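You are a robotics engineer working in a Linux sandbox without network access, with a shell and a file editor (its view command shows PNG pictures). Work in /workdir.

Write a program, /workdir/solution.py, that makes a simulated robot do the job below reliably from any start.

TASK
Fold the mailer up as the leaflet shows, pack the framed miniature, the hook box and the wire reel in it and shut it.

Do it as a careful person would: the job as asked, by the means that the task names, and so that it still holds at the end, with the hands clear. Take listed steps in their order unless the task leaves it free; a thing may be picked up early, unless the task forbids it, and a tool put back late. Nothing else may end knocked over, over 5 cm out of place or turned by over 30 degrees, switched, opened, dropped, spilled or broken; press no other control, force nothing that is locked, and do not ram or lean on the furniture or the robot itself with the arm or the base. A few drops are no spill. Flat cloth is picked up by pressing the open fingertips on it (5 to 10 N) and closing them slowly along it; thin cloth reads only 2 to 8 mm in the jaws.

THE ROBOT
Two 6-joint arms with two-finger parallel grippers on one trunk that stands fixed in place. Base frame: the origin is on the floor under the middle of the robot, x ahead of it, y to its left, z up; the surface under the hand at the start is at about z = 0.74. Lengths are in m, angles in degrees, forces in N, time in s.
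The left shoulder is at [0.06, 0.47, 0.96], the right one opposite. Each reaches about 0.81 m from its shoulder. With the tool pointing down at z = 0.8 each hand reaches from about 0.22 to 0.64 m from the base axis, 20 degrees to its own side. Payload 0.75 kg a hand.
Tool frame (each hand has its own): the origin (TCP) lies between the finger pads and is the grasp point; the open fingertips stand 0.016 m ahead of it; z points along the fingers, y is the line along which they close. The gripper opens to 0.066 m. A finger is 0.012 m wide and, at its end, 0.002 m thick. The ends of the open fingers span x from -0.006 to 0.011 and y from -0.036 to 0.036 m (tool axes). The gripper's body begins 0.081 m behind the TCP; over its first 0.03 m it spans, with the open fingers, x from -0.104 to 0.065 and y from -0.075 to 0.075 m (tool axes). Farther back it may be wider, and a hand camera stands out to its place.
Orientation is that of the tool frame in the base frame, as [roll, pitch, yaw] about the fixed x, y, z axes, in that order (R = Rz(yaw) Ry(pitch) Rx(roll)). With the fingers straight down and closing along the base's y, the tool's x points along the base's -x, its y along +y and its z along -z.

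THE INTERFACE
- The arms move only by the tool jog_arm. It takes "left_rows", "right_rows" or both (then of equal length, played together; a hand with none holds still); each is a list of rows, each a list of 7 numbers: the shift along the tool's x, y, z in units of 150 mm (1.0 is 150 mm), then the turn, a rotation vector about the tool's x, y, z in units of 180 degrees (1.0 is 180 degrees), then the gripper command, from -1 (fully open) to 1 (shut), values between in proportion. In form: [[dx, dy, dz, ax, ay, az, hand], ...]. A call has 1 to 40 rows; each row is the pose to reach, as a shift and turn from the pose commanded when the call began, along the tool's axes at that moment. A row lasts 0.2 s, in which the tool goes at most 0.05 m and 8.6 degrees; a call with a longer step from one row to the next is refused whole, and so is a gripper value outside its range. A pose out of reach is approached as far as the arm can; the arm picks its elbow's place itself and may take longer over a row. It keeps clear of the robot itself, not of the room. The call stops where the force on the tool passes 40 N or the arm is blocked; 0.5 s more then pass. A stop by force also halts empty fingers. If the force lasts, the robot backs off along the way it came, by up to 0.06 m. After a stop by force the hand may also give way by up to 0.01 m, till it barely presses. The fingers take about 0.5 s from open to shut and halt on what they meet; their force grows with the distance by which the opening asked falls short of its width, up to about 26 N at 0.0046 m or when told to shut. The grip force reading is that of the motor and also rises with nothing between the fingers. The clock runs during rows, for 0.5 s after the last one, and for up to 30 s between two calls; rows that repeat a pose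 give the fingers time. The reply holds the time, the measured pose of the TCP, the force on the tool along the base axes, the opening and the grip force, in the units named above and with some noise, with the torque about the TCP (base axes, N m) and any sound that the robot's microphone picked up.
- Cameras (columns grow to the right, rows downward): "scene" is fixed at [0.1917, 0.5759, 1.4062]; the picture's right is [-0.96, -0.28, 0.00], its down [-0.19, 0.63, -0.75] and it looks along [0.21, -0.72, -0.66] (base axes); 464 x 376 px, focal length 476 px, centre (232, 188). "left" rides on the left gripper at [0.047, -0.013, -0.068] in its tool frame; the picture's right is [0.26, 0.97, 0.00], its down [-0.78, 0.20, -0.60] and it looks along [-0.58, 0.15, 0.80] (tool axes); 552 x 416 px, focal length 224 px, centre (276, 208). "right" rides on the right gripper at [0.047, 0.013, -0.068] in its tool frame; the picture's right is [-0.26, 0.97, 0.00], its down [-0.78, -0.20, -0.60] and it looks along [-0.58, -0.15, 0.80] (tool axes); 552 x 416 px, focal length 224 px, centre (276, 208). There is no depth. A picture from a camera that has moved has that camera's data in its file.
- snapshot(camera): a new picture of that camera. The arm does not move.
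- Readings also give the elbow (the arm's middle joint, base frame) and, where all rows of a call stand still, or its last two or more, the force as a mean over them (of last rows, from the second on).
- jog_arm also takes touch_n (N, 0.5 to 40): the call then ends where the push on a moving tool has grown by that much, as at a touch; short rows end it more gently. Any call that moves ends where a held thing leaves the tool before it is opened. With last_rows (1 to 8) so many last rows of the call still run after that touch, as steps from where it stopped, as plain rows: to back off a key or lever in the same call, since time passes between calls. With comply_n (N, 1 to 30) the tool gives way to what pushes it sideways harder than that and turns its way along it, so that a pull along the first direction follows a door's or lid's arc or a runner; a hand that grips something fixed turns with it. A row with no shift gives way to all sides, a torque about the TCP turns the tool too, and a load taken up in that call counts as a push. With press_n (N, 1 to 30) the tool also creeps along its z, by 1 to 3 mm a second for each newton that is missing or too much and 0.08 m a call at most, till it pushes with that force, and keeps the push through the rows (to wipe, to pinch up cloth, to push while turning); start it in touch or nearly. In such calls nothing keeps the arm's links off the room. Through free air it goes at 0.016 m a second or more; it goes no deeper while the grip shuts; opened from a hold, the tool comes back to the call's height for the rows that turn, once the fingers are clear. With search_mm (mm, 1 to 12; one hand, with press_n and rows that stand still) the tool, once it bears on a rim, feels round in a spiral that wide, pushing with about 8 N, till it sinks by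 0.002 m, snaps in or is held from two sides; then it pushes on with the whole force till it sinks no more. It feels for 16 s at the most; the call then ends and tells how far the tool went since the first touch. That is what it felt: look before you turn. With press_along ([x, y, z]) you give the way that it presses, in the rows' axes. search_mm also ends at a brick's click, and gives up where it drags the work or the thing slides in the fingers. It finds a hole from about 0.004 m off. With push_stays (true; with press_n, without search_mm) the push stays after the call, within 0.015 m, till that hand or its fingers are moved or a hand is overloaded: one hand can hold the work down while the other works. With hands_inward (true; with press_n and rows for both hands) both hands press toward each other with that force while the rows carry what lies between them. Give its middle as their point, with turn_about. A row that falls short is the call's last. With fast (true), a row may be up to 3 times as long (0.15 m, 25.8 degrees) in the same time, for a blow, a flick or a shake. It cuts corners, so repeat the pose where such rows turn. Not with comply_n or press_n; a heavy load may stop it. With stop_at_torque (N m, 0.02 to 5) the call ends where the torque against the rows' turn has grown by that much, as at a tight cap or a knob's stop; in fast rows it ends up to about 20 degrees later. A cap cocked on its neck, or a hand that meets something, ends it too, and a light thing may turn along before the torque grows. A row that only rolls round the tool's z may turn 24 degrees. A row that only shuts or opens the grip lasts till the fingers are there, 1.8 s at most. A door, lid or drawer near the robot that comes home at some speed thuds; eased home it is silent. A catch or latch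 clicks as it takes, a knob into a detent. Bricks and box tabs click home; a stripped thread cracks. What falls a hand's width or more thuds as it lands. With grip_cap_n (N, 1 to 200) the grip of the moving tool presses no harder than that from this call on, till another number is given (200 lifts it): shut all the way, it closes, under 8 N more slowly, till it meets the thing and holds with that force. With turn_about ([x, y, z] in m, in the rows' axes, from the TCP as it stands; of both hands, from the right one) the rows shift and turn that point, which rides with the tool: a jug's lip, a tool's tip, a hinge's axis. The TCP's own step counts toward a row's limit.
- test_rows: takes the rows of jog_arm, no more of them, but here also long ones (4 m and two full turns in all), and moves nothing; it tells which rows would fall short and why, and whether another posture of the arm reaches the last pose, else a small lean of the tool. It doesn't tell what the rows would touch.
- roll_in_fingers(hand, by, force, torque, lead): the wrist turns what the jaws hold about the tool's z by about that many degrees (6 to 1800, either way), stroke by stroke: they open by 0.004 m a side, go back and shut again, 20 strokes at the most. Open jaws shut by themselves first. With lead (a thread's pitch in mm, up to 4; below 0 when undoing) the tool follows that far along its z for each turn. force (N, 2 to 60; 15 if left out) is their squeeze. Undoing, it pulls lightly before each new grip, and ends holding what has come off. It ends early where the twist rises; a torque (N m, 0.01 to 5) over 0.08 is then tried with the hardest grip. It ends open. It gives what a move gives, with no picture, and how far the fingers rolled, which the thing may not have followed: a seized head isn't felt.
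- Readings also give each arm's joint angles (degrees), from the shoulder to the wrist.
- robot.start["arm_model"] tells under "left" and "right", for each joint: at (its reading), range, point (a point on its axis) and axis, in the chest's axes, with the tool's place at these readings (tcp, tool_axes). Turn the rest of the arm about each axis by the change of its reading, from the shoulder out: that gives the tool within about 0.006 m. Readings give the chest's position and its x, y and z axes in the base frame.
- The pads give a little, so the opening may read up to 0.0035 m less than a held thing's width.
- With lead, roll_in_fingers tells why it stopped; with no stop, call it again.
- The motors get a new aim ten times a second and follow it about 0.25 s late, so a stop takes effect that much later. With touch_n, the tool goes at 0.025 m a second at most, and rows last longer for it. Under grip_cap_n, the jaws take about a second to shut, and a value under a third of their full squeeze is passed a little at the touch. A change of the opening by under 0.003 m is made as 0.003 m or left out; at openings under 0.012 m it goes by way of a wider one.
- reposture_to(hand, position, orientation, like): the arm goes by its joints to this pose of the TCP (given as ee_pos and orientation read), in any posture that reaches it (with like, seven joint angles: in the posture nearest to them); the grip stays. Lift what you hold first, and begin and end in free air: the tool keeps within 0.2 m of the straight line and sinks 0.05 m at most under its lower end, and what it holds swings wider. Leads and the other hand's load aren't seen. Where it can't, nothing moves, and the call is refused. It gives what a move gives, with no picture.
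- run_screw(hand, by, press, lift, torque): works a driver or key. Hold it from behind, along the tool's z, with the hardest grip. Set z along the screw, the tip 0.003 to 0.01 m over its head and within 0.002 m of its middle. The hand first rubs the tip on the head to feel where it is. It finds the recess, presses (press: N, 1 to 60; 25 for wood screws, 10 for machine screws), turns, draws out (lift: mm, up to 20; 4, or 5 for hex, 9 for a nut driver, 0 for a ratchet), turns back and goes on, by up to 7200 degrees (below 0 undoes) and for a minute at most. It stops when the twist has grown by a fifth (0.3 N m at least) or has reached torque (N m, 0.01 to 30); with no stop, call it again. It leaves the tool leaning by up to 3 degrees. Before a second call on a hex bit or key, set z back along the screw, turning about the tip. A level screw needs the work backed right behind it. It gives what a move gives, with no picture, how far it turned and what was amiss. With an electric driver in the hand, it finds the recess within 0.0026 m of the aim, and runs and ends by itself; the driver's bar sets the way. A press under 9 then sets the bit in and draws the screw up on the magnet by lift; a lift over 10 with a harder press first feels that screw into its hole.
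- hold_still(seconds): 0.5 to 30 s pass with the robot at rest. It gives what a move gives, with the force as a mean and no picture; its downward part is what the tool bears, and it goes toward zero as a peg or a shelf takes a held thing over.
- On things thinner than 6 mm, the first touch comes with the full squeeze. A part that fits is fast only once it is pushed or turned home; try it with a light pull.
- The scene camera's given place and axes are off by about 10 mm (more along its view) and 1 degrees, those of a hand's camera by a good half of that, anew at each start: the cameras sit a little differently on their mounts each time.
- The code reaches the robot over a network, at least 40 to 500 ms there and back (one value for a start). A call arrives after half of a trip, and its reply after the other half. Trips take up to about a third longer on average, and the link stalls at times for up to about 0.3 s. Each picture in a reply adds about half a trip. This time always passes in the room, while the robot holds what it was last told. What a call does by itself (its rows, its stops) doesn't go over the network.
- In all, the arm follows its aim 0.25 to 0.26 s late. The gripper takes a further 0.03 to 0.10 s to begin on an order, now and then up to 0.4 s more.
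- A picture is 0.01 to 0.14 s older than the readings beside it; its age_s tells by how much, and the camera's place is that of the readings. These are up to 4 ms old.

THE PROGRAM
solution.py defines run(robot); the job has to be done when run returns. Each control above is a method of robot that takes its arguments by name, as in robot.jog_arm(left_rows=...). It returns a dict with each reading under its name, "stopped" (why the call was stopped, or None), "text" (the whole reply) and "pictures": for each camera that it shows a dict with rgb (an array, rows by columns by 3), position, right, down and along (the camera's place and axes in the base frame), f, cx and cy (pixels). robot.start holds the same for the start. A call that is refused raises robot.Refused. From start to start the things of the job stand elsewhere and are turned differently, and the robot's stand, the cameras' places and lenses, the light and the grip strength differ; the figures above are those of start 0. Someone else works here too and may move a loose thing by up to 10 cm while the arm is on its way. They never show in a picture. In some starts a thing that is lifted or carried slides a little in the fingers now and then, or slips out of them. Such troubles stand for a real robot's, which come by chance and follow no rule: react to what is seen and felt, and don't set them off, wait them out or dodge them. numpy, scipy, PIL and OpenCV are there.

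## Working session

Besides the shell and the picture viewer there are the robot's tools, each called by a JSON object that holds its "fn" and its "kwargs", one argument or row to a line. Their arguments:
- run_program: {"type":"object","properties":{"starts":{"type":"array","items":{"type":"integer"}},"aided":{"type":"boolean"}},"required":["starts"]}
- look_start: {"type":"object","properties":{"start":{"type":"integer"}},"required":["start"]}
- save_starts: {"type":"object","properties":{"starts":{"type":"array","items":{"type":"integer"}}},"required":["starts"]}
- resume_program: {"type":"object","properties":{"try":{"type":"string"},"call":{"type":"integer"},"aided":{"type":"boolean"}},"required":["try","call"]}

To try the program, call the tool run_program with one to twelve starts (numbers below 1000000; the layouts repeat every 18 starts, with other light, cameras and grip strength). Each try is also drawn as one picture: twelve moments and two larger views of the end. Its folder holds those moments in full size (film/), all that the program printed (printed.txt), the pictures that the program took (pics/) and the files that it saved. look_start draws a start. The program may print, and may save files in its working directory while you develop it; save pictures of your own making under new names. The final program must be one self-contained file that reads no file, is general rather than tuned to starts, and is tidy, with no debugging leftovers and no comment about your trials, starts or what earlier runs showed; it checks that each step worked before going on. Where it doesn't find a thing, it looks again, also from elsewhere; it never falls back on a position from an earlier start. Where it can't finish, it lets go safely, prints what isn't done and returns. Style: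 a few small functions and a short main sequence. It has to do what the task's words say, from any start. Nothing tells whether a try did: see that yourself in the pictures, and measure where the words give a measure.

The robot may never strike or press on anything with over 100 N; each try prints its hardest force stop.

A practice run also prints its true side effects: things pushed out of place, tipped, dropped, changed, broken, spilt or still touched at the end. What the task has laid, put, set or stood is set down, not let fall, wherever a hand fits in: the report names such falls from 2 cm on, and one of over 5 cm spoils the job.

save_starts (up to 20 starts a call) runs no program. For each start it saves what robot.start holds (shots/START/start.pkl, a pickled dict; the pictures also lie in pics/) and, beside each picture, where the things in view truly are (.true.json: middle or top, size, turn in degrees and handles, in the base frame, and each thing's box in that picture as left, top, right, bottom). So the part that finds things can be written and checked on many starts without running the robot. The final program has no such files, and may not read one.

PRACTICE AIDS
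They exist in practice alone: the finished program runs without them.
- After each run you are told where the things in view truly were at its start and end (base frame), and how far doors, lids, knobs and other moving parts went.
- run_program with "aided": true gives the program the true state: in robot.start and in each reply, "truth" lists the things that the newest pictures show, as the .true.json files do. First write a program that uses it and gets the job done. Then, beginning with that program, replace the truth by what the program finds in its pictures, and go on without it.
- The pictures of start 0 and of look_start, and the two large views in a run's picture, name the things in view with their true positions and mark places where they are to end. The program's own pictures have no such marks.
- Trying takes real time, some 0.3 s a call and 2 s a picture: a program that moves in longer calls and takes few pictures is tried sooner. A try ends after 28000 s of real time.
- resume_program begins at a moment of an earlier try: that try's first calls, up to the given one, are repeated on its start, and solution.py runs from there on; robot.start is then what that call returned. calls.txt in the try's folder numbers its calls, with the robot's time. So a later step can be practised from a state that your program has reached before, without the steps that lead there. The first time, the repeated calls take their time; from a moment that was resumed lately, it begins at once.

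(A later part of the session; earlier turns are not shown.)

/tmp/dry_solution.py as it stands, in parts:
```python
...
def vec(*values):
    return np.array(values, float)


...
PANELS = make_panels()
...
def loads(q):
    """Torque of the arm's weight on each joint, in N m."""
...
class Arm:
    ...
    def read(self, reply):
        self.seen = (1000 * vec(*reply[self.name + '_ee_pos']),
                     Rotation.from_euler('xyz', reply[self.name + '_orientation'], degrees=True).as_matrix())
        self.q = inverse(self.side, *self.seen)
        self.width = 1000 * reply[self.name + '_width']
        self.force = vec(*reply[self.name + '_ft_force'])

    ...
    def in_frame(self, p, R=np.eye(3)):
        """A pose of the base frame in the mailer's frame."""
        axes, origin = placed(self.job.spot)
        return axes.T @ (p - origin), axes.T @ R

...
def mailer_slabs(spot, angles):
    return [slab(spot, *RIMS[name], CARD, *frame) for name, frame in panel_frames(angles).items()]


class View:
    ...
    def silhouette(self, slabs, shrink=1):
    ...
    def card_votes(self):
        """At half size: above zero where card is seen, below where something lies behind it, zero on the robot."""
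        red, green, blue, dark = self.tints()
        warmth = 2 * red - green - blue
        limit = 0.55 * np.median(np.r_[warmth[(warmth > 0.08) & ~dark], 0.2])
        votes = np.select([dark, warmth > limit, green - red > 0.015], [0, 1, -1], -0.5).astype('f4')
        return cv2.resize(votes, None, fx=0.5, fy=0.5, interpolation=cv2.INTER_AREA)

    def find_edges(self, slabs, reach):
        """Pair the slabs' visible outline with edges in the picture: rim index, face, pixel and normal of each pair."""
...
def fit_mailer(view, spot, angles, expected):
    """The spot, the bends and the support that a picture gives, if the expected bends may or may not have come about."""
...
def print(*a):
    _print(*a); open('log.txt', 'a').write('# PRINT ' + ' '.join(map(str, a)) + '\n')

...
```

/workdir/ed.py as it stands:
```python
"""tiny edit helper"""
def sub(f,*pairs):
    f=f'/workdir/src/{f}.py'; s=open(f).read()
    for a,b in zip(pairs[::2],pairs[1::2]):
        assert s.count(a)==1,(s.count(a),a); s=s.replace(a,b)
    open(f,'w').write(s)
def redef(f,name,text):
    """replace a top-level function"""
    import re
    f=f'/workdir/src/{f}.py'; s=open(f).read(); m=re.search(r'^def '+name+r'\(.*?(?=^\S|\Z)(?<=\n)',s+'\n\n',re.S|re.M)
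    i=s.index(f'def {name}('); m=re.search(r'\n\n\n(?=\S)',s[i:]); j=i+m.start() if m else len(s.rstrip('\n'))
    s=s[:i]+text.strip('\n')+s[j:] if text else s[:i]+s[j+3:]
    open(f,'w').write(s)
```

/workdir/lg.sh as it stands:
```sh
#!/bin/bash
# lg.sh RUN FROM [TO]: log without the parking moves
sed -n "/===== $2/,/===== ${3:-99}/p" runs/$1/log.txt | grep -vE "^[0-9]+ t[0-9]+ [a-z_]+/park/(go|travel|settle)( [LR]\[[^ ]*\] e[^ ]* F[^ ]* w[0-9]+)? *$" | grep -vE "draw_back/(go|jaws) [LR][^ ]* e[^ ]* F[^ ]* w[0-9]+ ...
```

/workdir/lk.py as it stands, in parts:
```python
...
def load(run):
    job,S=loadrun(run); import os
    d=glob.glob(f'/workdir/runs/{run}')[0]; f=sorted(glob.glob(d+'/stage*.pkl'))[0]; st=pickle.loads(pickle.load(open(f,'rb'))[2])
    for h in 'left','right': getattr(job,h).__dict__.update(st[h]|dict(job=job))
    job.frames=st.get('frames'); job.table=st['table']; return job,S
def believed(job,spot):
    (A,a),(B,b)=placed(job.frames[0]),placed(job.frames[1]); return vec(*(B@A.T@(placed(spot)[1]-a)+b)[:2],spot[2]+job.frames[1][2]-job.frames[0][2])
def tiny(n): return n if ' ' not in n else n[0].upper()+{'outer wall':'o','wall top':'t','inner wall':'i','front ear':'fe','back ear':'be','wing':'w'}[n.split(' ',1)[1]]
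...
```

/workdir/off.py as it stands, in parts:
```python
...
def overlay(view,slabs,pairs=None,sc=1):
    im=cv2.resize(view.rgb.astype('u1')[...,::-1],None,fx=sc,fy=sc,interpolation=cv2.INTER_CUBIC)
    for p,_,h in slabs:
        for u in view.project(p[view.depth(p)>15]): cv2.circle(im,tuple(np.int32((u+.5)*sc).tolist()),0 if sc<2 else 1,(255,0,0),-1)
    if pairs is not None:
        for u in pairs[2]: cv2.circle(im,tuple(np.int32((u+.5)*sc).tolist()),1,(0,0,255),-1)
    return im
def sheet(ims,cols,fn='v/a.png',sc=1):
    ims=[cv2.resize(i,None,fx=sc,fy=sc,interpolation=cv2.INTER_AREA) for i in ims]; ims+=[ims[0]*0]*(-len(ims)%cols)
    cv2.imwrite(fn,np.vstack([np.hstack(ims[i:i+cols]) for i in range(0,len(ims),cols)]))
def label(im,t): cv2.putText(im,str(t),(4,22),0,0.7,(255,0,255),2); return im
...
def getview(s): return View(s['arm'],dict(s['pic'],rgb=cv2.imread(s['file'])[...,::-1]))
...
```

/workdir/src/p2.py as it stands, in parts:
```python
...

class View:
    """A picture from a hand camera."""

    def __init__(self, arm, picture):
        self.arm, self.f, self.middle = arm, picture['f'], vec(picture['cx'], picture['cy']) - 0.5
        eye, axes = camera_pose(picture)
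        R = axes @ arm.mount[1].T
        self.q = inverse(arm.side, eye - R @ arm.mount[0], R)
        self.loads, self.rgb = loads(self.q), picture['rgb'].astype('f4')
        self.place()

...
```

```bash
cd /workdir && python3 - <<'E'
from ed import *
sub('p2',"""        self.loads, self.rgb = loads(self.q), picture['rgb'].astype('f4')
""","""        self.loads, self.rgb = loads(self.q), balanced(picture['rgb'].astype('f4'))
""",
'''class View:
''','''def balanced(rgb):
    """The picture without its colour cast, judged by the green table."""
    pixels = cv2.resize(rgb, None, fx=0.25, fy=0.25, interpolation=cv2.INTER_AREA).reshape(-1, 3)
    felt = pixels[(pixels[:, 1] > 1.05 * pixels[:, ::2].max(1)) & (pixels[:, 1] > 60)]
    if len(felt) < 200:
        return rgb
    return rgb * np.float32(vec(0.318, 0.377, 0.305) / np.median(felt / felt.sum(1)[:, None], 0))


class View:
''')
E
./lg.sh 058_start17 5 7 | grep -B1 -E 'look err' | grep -v '^--' | paste - - | cut -c1-120; ./lg.sh 058_start17 4 5 | cut -c1-140 | sed -n '12,60p'
```

```text
307 look/snap 	# look err [-1.1  0.1  0.8] 
314 look/snap 	# look err [-0.5  0.7  0.9] 
323 look/snap 	# look err [-0.3  0.4  0.4] 
330 look/snap 	# look err [0.3 0.1 0.1] 
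337 look/snap 	# look err [-1.1 -0.1  0.1] 
346 look/snap 	# look err [-1.2 -0.3  0. ] Lfe 92/87 
354 look/snap 	# look err [-0.8  0.5  0. ] Lfe 92/87 
361 look/snap 	# look err [-0.3 -2.   0.3] front 95/84 
368 look/snap 	# look err [-11.4   7.5  -4.9] Li 36/17 WRONG
378 look/snap 	# look err [-3.7  0.5  0.6] front 95/83 Li 38/14 WRONG
399 look/snap 	# look err [-0.8  0.6  0.1] front 95/87 
406 look/snap 	# look err [ 1.4  0.6 -0. ] front 95/87 
413 look/snap 	# look err [-9.9 -0.9  3. ] front 95/87 WRONG
441 look/snap 	# look err [-0.4  0.4  0.2] 
443 look/snap 	# look err [-0.3 -0.6  0. ] 
261 recover/go L[27,27,3] e[0,-1,0] F[6,-8,19] w0 
262 over_bend/go R[-44,-61,51] e[0,1,-2] F[-1,-3,-1] w50 front=84
266 look/snap 
# look err [0.1 0.2 0.9] 
268 look/snap 
# look err [0.1 0.2 0.9] 
270 lift_flap/go R[-4,-209,12] e[-2,-1,-2] F[1,0,1] w66 
271 lift_flap/go R[-3,-206,4] e[-1,-5,-1] F[-7,-13,17] w66 
272 lift_flap/go R[-3,-206,4] e[-1,-4,-1] F[1,1,15] w66 
273 lift_flap/go R[-4,-201,4] e[-1,1,-1] F[-4,-8,0] w66 
274 lift_flap/go R[-3,-201,4] e[-1,1,-1] F[-3,-9,-2] w66 
275 lift_flap/go R[-3,-172,58] e[-1,-6,-3] F[-1,-6,3] w66 Ri=44 Rt=14
276 lift_flap/wait L[26,28,3] e[0,0,0] F[1,-3,21] w0 Ri=48 Rt=12
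277 lift_flap/go R[-3,-214,20] e[-1,-1,-1] F[0,1,1] w66 Ri=22 Rt=2
281 look/snap 
# look err [ 0.4  0.8 -0. ] 
282 park/go L[27,29,128] e[1,2,-2] F[0,0,-3] w0 M[-6,2,1,1,0]
285 look/snap 
# look err [-0.5  0.3  0. ] 
287 press/go R[-1,-27,12] e[-1,-2,-3] F[1,-1,2] w0 
288 press/go R[0,-26,3] e[0,-1,0] F[2,0,21] w0 
290 look/snap 
# look err [-1.2  0.1 -0.2] 
292 lift_flap/go L[-4,210,12] e[-2,2,-2] F[0,-2,2] w66 
293 lift_flap/go L[-4,202,4] e[-2,0,-1] F[-1,7,8] w66 
294 lift_flap/go L[-5,202,4] e[-3,1,-1] F[1,-2,10] w65 
295 lift_flap/go L[-5,201,4] e[-3,0,-1] F[1,5,-1] w66 
296 lift_flap/go L[-5,201,5] e[-3,0,-1] F[-1,10,-2] w66 
297 lift_flap/go L[-7,171,51] e[-5,5,-10] F[-4,8,1] w66 Lt=16 Lo=6 Li=35
298 lift_flap/wait R[-1,-27,3] e[0,-1,0] F[2,0,21] w0 
299 lift_flap/go L[-3,215,20] e[-1,2,-2] F[1,-1,2] w66 Lt=4 Lo=0 Li=16
303 look/snap 
# look err [-1.2 -0.6  0.8] 
# state Ri=22 Rt=2 Lt=4 Li=16 Rbe=90 Lbe=93 Lfe=-6 back=45 Rfe=-6 front=82 spot [370.9 -98.9  -0.8] cpu 1
# ===== 5 fold the front ears
```

```bash
cd /workdir && ./lg.sh 058_start17 6 7 | cut -c1-140 | sed -n '9,32p';  python3 lk.py 058_start17 361 368 378 413
```

```text
# look err [-0.3 -2.   0.3] front 95/84 
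363 raise_side_wall/go L[-4,217,17] e[-2,2,-3] F[-3,2,3] w66 
364 raise_side_wall/go L[3,59,82] e[6,10,-3] F[-4,14,4] w66 Lt=20 Lo=91 Li=28 Rbe=91 Lbe=96 Lfe=93 M[-5,-3,0,1,0]
365 raise_side_wall/wait R[32,-104,27] e[1,-7,-4] F[1,-3,4] w2 Lbe=99
366 raise_side_wall/go L[-2,149,140] e[0,2,0] F[0,0,-3] w66 Lt=9 Li=17
368 look/snap 
# look err [-11.4   7.5  -4.9] Li 36/17 WRONG
370 crease_wall_top/go L[-4,176,53] e[-2,1,-2] F[-1,1,1] w0 Lo=51 Lbe=93 Lfe=87
371 crease_wall_top/go L[-3,96,70] e[-1,-3,4] F[3,4,24] w0 Lt=25 Lo=93 Lbe=132 Lfe=116 M[6,-6,7,1,0]
372 crease_wall_top/wait L[-11,91,66] e[-9,-8,0] F[1,3,20] w0 R[54,-102,28] e[2,-6,-3] F[2,-2,4] w2 Lt=82 Li=14 Lbe=128 Lfe=113
373 crease_wall_top/go L[-3,185,128] e[-1,0,-2] F[-1,0,-3] w0 Lt=46
375 look/snap 
378 look/snap 
# look err [-3.7  0.5  0.6] front 95/83 Li 38/14 WRONG
380 roll_wall/go L[-6,207,55] e[-2,3,-3] F[0,-1,2] w66 Lo=52 Lfe=87
381 roll_wall/go L[-4,88,19] e[-2,0,-1] F[-3,6,3] w34 Lt=89 Lo=90 Li=64 Lbe=93 Lfe=90
382 roll_wall/go L[-5,89,20] e[-3,-2,-1] F[4,-9,-2] w34 M[-1,2,0,1,0]
383 roll_wall/jaws L[-3,92,20] e[-1,1,-1] F[2,-5,0] w26 Li=71
384 roll_wall/go L[-5,94,22] e[-3,-1,-2] F[4,-8,-3] w25 Lbe=89
385 roll_wall/jaws L[-4,96,23] e[-2,1,-1] F[2,-6,-1] w19 Lt=82 Li=85
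386 roll_wall/go L[-4,99,26] e[-2,0,-2] F[4,-9,-3] w18 Lt=79 Li=90 M[-1,4,0,2,0]
387 roll_wall/jaws L[-3,101,25] e[-1,2,-3] F[2,-7,-3] w9 Lt=69 Li=111 M[0,2,0,2,0]
388 roll_wall/go L[-4,101,16] e[-2,1,-4] F[2,-6,15] w9 !heard: click, click Lt=80 Li=100
389 roll_wall/wait L[-4,101,14] e[-2,1,-6] F[1,-5,15] w9 R[36,-100,27] e[0,-6,-3] F[0,-1,3] w2 
361 [-0.4 -2.   0.2] 155 front 95/84 Lfe 92/87
368 [-4.7  3.1 -1.5] 64 front 95/84 Lo 47/91 Lt 0/9 Li 32/17 Lbe 92/99
378 [-2.5  1.5 -0.3] 137 front 95/83 Lo 54/92 Lt 44/46 Li 38/14 Lfe 92/113 Lbe 92/128
413 [-14.5  12.3   3.7] 35 front 95/87 Ro 41/90 Rt 142/49 Ri 39/40 Rbe 89/92
```

View /workdir/v/a.png

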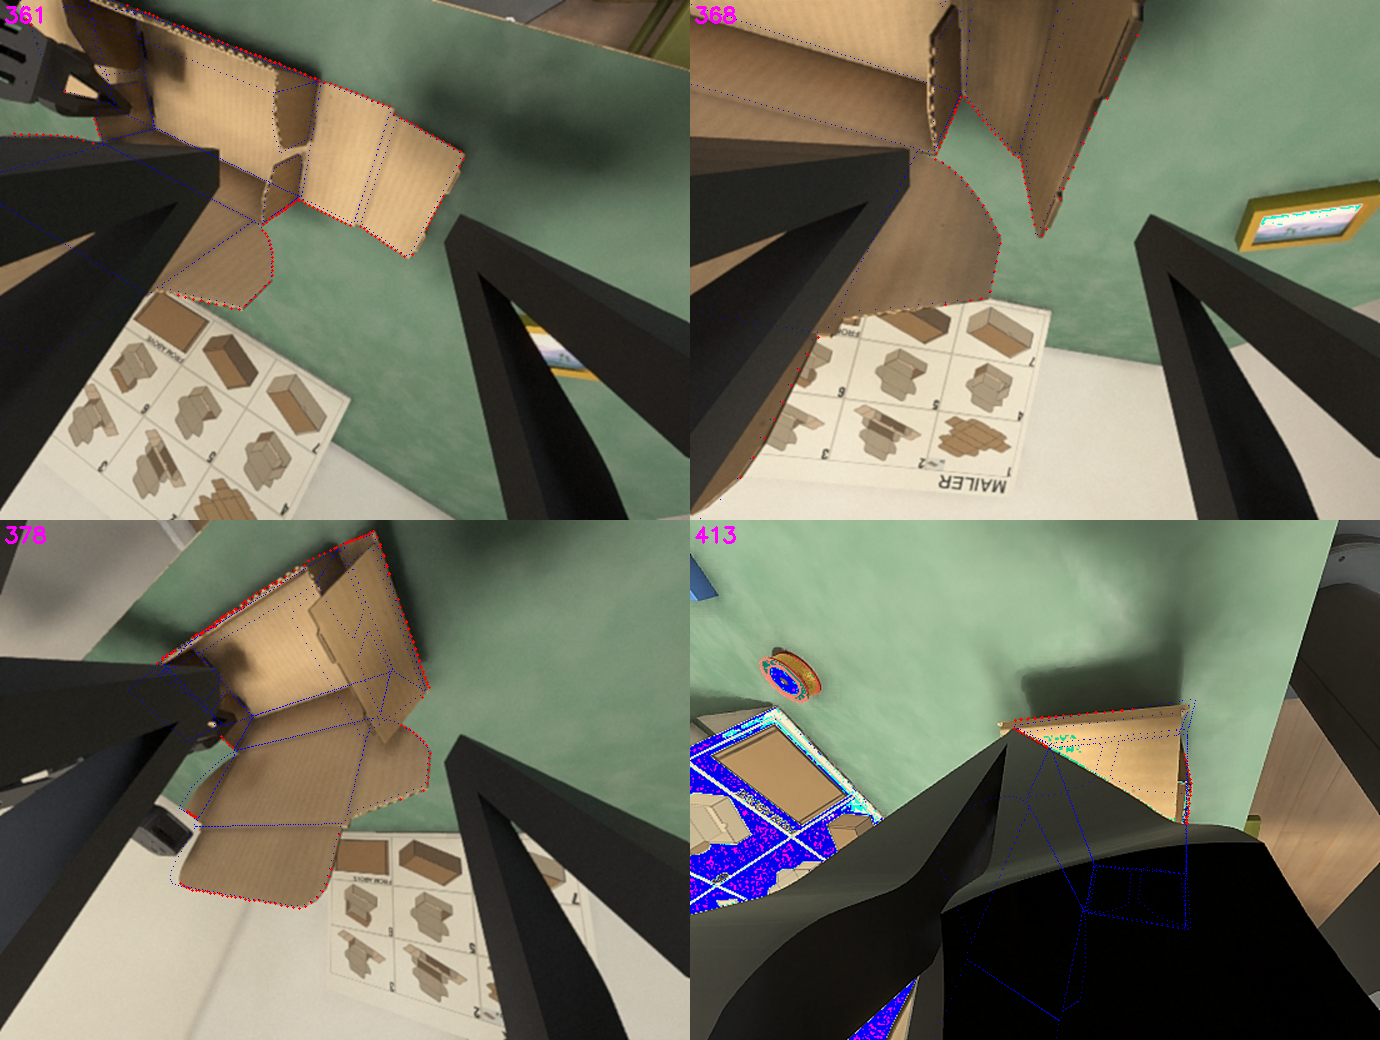

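```bash
cd /workdir && sed -i "s/im=cv2.resize(view.rgb.astype('u1')/im=cv2.resize(view.rgb.clip(0,255).astype('u1')/" off.py && cat > v/ev_looks.py <<'E'
exec(open('/workdir/lk.py').read().split("if __name__")[0])
OUT=[]
for run in sys.argv[2:]:
    job,S=load(run)
    for s in S:
        if 'look' not in s['who'] or 'mailer' not in s['spots']: continue
        v=getview(s); job.spot=s['belief'][0]; eye=job.left.in_frame(v.eye)[0]; t=time.time()
        spot,ang,sup=fit_mailer(v,s['belief'][0],s['belief'][1],s['expected'])[:3]
        sl=mailer_slabs(spot,ang); m=v.silhouette(sl,2); vo=v.card_votes(); near=cv2.dilate(m,np.ones((15,15)))
        a=((vo<-.3)&(m>0)).sum(); b=((vo>.5)&(m==0)&(near>0)).sum(); c=((abs(vo)>.3)&(m>0)).sum()+1
        OUT.append(dict(run=run,n=s['n'],err=spot-believed(job,s['spots']['mailer']),sup=sup,a=a/c,b=b/c,c=c,eye=eye,t=time.time()-t,exp={tiny(k):(round(ang[k]),round(s['angles'].get(k,0))) for k in s['expected']}))
pickle.dump(OUT,open(sys.argv[1],'wb'))
E
(python3 v/ev_looks.py v/l1.pkl 058_start{0,2,4,9} 055_start6 & python3 v/ev_looks.py v/l2.pkl 058_start{14,15,16,17} 057_start{5,7,12}; wait); cat > v/ev_l2.py <<'E'
import pickle,numpy as np
np.set_printoptions(precision=1,suppress=True)
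O=pickle.load(open('v/l1.pkl','rb'))+pickle.load(open('v/l2.pkl','rb'))
P=[o for o in O if o['eye'][2]>225]
good=[o for o in P if np.linalg.norm(o['err'][:2])<3 and abs(o['err'][2])<1.5]
print(len(O),len(P),len(good),'t',np.mean([o['t'] for o in O]))
for k in 'sup','a','b','c': print(k,np.percentile([o[k]*(100 if k in 'ab' else 1) for o in good],(0,1,5,25,50,75,95,99,100)))
for o in P:
    if not any(o is g for g in good) or o['a']+o['b']>.13 or o['sup']<70: print(o['run'][-3:],o['n'],o['err'],o['sup'],'%.0f %.0f'%(o['a']*100,o['b']*100),o['c'],int(o['eye'][2]),o['exp'] or '')
E
python3 v/ev_l2.py
```

```text
549 513 479 t 0.18508337885955645
sup [ 85.  116.8 132.  157.5 182.  219.5 246.  252.  283. ]
a [ 0.   0.1  0.2  1.   2.8  6.1 13.2 18.8 25. ]
b [ 0.   0.   0.   0.7  2.3  3.6  5.9 13.6 22. ]
c [ 3027.   4102.   5292.8  7427.5  9843.  11120.  12304.5 13328.5 16532. ]
rt0 264 [-0.3  0.1 -0. ] 226 10 4 9472 258 {'front': (80, 83), 'Lfe': (-3, -4), 'Rfe': (-3, -4)}
rt0 266 [-0.3  0.1 -0. ] 231 10 4 9456 258 
rt0 279 [ 0.5 -0.1  0. ] 223 10 4 9379 257 {'Ri': (21, 22), 'Rt': (2, 2)}
rt0 565 [ 0.4 -0.5  0.2] 239 15 0 7434 257 
rt0 586 [ 0.  -0.6  0.4] 248 13 1 6814 257 
rt0 591 [ 0.6 -0.   0.1] 228 15 0 7340 256 
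rt0 663 [ 1.5 -0.8  0. ] 167 21 1 7073 257 {'Rw': (8, 6), 'lid': (6, 7)}
rt0 674 [ 1.5 -0.8  0.1] 169 17 1 6870 257 {'Rw': (8, 6), 'lid': (6, 7)}
rt0 685 [ 1.1 -0.8  0.2] 167 16 1 6883 256 {'Rw': (9, 6), 'lid': (6, 7)}
rt0 699 [ 1.2 -0.7  0.2] 170 18 1 7041 256 
rt0 710 [ 1.1 -0.5  0.3] 165 18 1 6867 258 {'Rw': (8, 5), 'lid': (6, 7)}
rt0 720 [ 0.9 -0.3  0.5] 166 20 1 7013 257 {'Rw': (8, 5), 'lid': (6, 7)}
rt0 730 [ 0.7 -1.3  0.5] 170 20 1 7029 255 {'Rw': (8, 5), 'lid': (7, 7)}
rt2 436 [ 0.6 -0.7 -0.6] 180 11 4 9015 248 {'Lo': (92, 90), 'Lt': (80, 66), 'Li': (99, 114)}
rt2 492 [  7.7 -19.5   0.5] 46 15 17 8493 249 {'Ro': (90, 52), 'Rt': (80, 42), 'Ri': (99, 64)}
rt2 499 [ 3.  17.3  0.9] 52 9 7 8446 251 {'Lo': (67, 51), 'Lt': (70, 44), 'Li': (121, 67)}
rt2 511 [ -0.3 -19.3   1.2] 48 15 14 9199 248 
rt2 526 [ -0.1 -13.5   0.5] 99 17 10 7425 247 
rt4 357 [-48.1  26.    4.1] 7 7 8 13295 257 
rt4 377 [-52.2  27.1   3.1] 8 9 9 13199 258 {'Lbe': (-4, 92)}
rt4 443 [-60.6  11.7   2.8] 15 12 13 15123 258 
rt4 470 [ 8.9 -5.2  0.8] 35 10 9 7883 265 {'front': (67, 32)}
rt4 473 [-0.5 -4.8 -1.3] 48 12 5 10308 275 {'front': (69, 32)}
rt4 476 [-2.9 -1.7 -0.7] 78 12 5 8316 308 {'front': (70, 32)}
rt4 498 [-1.8  3.3 -0.4] 74 11 6 7935 258 {'front': (75, 32)}
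rt4 500 [-2.   3.2 -0.3] 72 11 7 7927 258 
rt4 505 [-24.7  -2.8  -1.3] 25 11 14 9721 267 
rt4 508 [-14.2   1.3  -3.9] 52 1 14 10850 275 
rt4 520 [-5.4  0.1  1.2] 97 3 13 9372 259 
rt4 525 [ 0.8 -1.2 -0.3] 155 3 14 8430 264 
rt4 539 [ 0.5 -1.7 -0.6] 172 4 13 8842 264 {'back': (44, 44)}
rt4 543 [-0.6  0.1 -0.9] 164 1 14 8958 261 
rt4 548 [-0.3 -1.5 -0.5] 135 4 14 8710 265 
rt4 561 [-1.1 -1.3 -0.6] 116 4 15 8317 265 {'Ri': (17, 1), 'Rt': (-7, 1)}
rt4 565 [-0.1 -1.3 -0.8] 158 2 14 8694 265 
rt4 570 [-12.1   9.7  -4.9] 44 6 13 9051 260 
rt4 583 [-13.    6.2  -2.3] 50 5 14 9034 258 {'Li': (26, 21), 'Lt': (11, 5)}
rt4 587 [-4.6  0.6  1.4] 95 3 14 9315 258 
rt4 602 [-18.5   1.6   5. ] 50 9 16 9468 258 
rt4 617 [ 0.1  0.3 -0. ] 173 1 17 7539 259 
rt9 532 [-0.3 -0.  -0.7] 217 13 1 6204 250 
rt9 537 [ 0.   0.1 -0.8] 205 11 2 6914 248 
rt6 526 [-0.6 -0.5  0.9] 220 13 1 6886 249 
rt6 533 [-0.1  0.6  0.9] 245 18 1 5875 257 
rt6 570 [-0.3 -0.3  1. ] 195 16 2 5318 247 
rt6 581 [-0.6 -0.3  0.5] 210 19 0 4489 247 {'Lw': (94, 83), 'lid': (-6, -6)}
rt6 592 [-0.2 -1.2  0. ] 209 19 0 4750 248 {'Lw': (83, 90), 'lid': (-7, -6)}
rt6 599 [-0.4 -1.   0.2] 216 16 0 5760 248 
rt6 617 [0.2 0.9 0.8] 174 10 4 5097 258 {'lid': (27, 16), 'tuck': (9, 48)}
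t14 126 [-30.1  -8.3  56. ] 9 8 12 10744 253 
t14 129 [-6.2 -6.3 69. ] 25 14 8 13145 267 
t14 160 [-51.1  -7.9  -1.1] 5 6 8 12960 252 
t14 180 [-52.5 -14.8  -2.4] 8 7 8 13261 253 {'Rbe': (-16, 14)}
t14 200 [-54.8 -11.   -0. ] 6 6 9 13252 253 {'Rbe': (-9, 25)}
t14 212 [-44.9 -23.2   0. ] 3 7 10 13003 254 {'Rbe': (92, 95)}
t14 238 [-44.5  -6.1   0.4] 21 4 11 13446 254 {'back': (43, 27)}
t14 448 [-3.4 -0.6 -1. ] 102 1 6 9101 271 {'Lo': (52, 89), 'Lt': (67, 47), 'Li': (38, 43)}
t14 485 [-0.5 -0.2 -0.6] 215 10 5 8568 255 {'Lo': (91, 90), 'Lt': (80, 70), 'Li': (99, 110)}
t15 487 [0.  1.  0.5] 164 1 12 9015 264 {'Lo': (51, 90), 'Lt': (27, 46), 'Li': (36, 19)}
t15 580 [ 1.3 -0.9  0.7] 192 12 2 6678 248 
t15 601 [ 1.5 -0.7  0.7] 186 14 3 6645 249 
t15 627 [ 1.6 -0.7  0.7] 180 17 2 6812 248 
t15 642 [ 1.  -0.2  0.1] 147 15 12 6759 251 {'tuck': (4, 55), 'lid': (-39, 1)}
t15 655 [ 6.8 -1.7  4.6] 60 6 2 4453 248 {'Rw': (21, 6), 'lid': (11, 6)}
t15 659 [11.3 -3.5  1. ] 97 6 2 4433 248 
t15 664 [ 0.4 -0.9  0.3] 178 13 1 6867 250 
t15 679 [ 0.4 -0.4  0.9] 120 13 3 7328 249 
t15 684 [2.2 0.2 0.2] 145 25 7 5763 247 
t15 707 [ 3.2 -0.6  0.2] 121 1 6 4158 248 {'lid': (42, 35), 'tuck': (67, 64)}
t15 757 [ 3.3 -0.   0.7] 162 1 6 3617 249 {'lid': (47, 35), 'tuck': (79, 69)}
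t15 790 [ 3.4  0.2 -1.9] 119 2 3 4496 249 
t15 818 [0.5 0.6 0.3] 186 14 22 4024 248 {'lid': (-8, 34), 'tuck': (20, 69)}
t15 829 [ 16.5 -11.3 -19.3] 13 8 33 4575 248 {'lid': (-36, 34), 'tuck': (21, 69)}
t16 121 [-41.7  16.5   4. ] 7 6 10 12492 256 
t16 268 [-0.6 -0.4 -0.7] 204 10 4 10055 254 {'front': (86, 85), 'Lfe': (-10, -10), 'Rfe': (-10, -10)}
t16 446 [-0.2 -0.3 -0.4] 233 17 0 7527 253 {'Ro': (90, 90), 'Rt': (80, 82), 'Ri': (99, 97)}
rt5 121 [-0.7  0.8 -0.1] 146 16 0 10966 251 
rt5 157 [ 0.   1.1 -0.3] 153 15 0 10855 250 
rt5 178 [-0.8  1.3 -0.4] 140 14 1 10962 249 
rt5 221 [-0.6  0.6 -0.6] 147 13 1 10766 249 
```

```bash
cd /workdir && cat > v/lv.py <<'E'
exec(open('/workdir/lk.py').read().split("if __name__")[0])
ims=[]
for a in sys.argv[1:]:
    run,n=a.split(':'); job,S=load(run); s=next(s for s in S if s['n']==int(n)); v=getview(s)
    spot,ang,sup=fit_mailer(v,s['belief'][0],s['belief'][1],s['expected'])[:3]; sl=mailer_slabs(spot,ang)
    print(a,spot-believed(job,s['spots']['mailer']),sup,*[f"{tiny(n)} {ang[n]:.0f}/{s['angles'].get(n,0):.0f}" for n in PANELS if abs(ang[n]-s['angles'].get(n,0))>5 or n in s['expected']])
    vo=cv2.cvtColor(np.uint8(cv2.resize(v.card_votes(),None,fx=2,fy=2)*127+128),cv2.COLOR_GRAY2BGR)
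    ims+=[label(overlay(v,sl,v.find_edges(sl,3)),n),vo]
sheet(ims,2)
E
python3 v/lv.py 058_start15:642 058_start15:818 058_start0:720
```

```text
058_start15:642 [ 1.  -0.2  0.1] 147 lid -39/1 tuck 4/55
058_start15:818 [0.5 0.6 0.3] 186 back 80/91 lid -8/34 tuck 20/69 Lw 94/-29 Rt 80/87 Ri 99/92 Rw 94/-2
058_start0:720 [ 0.9 -0.3  0.5] 166 lid 6/7 Rw 8/5
```

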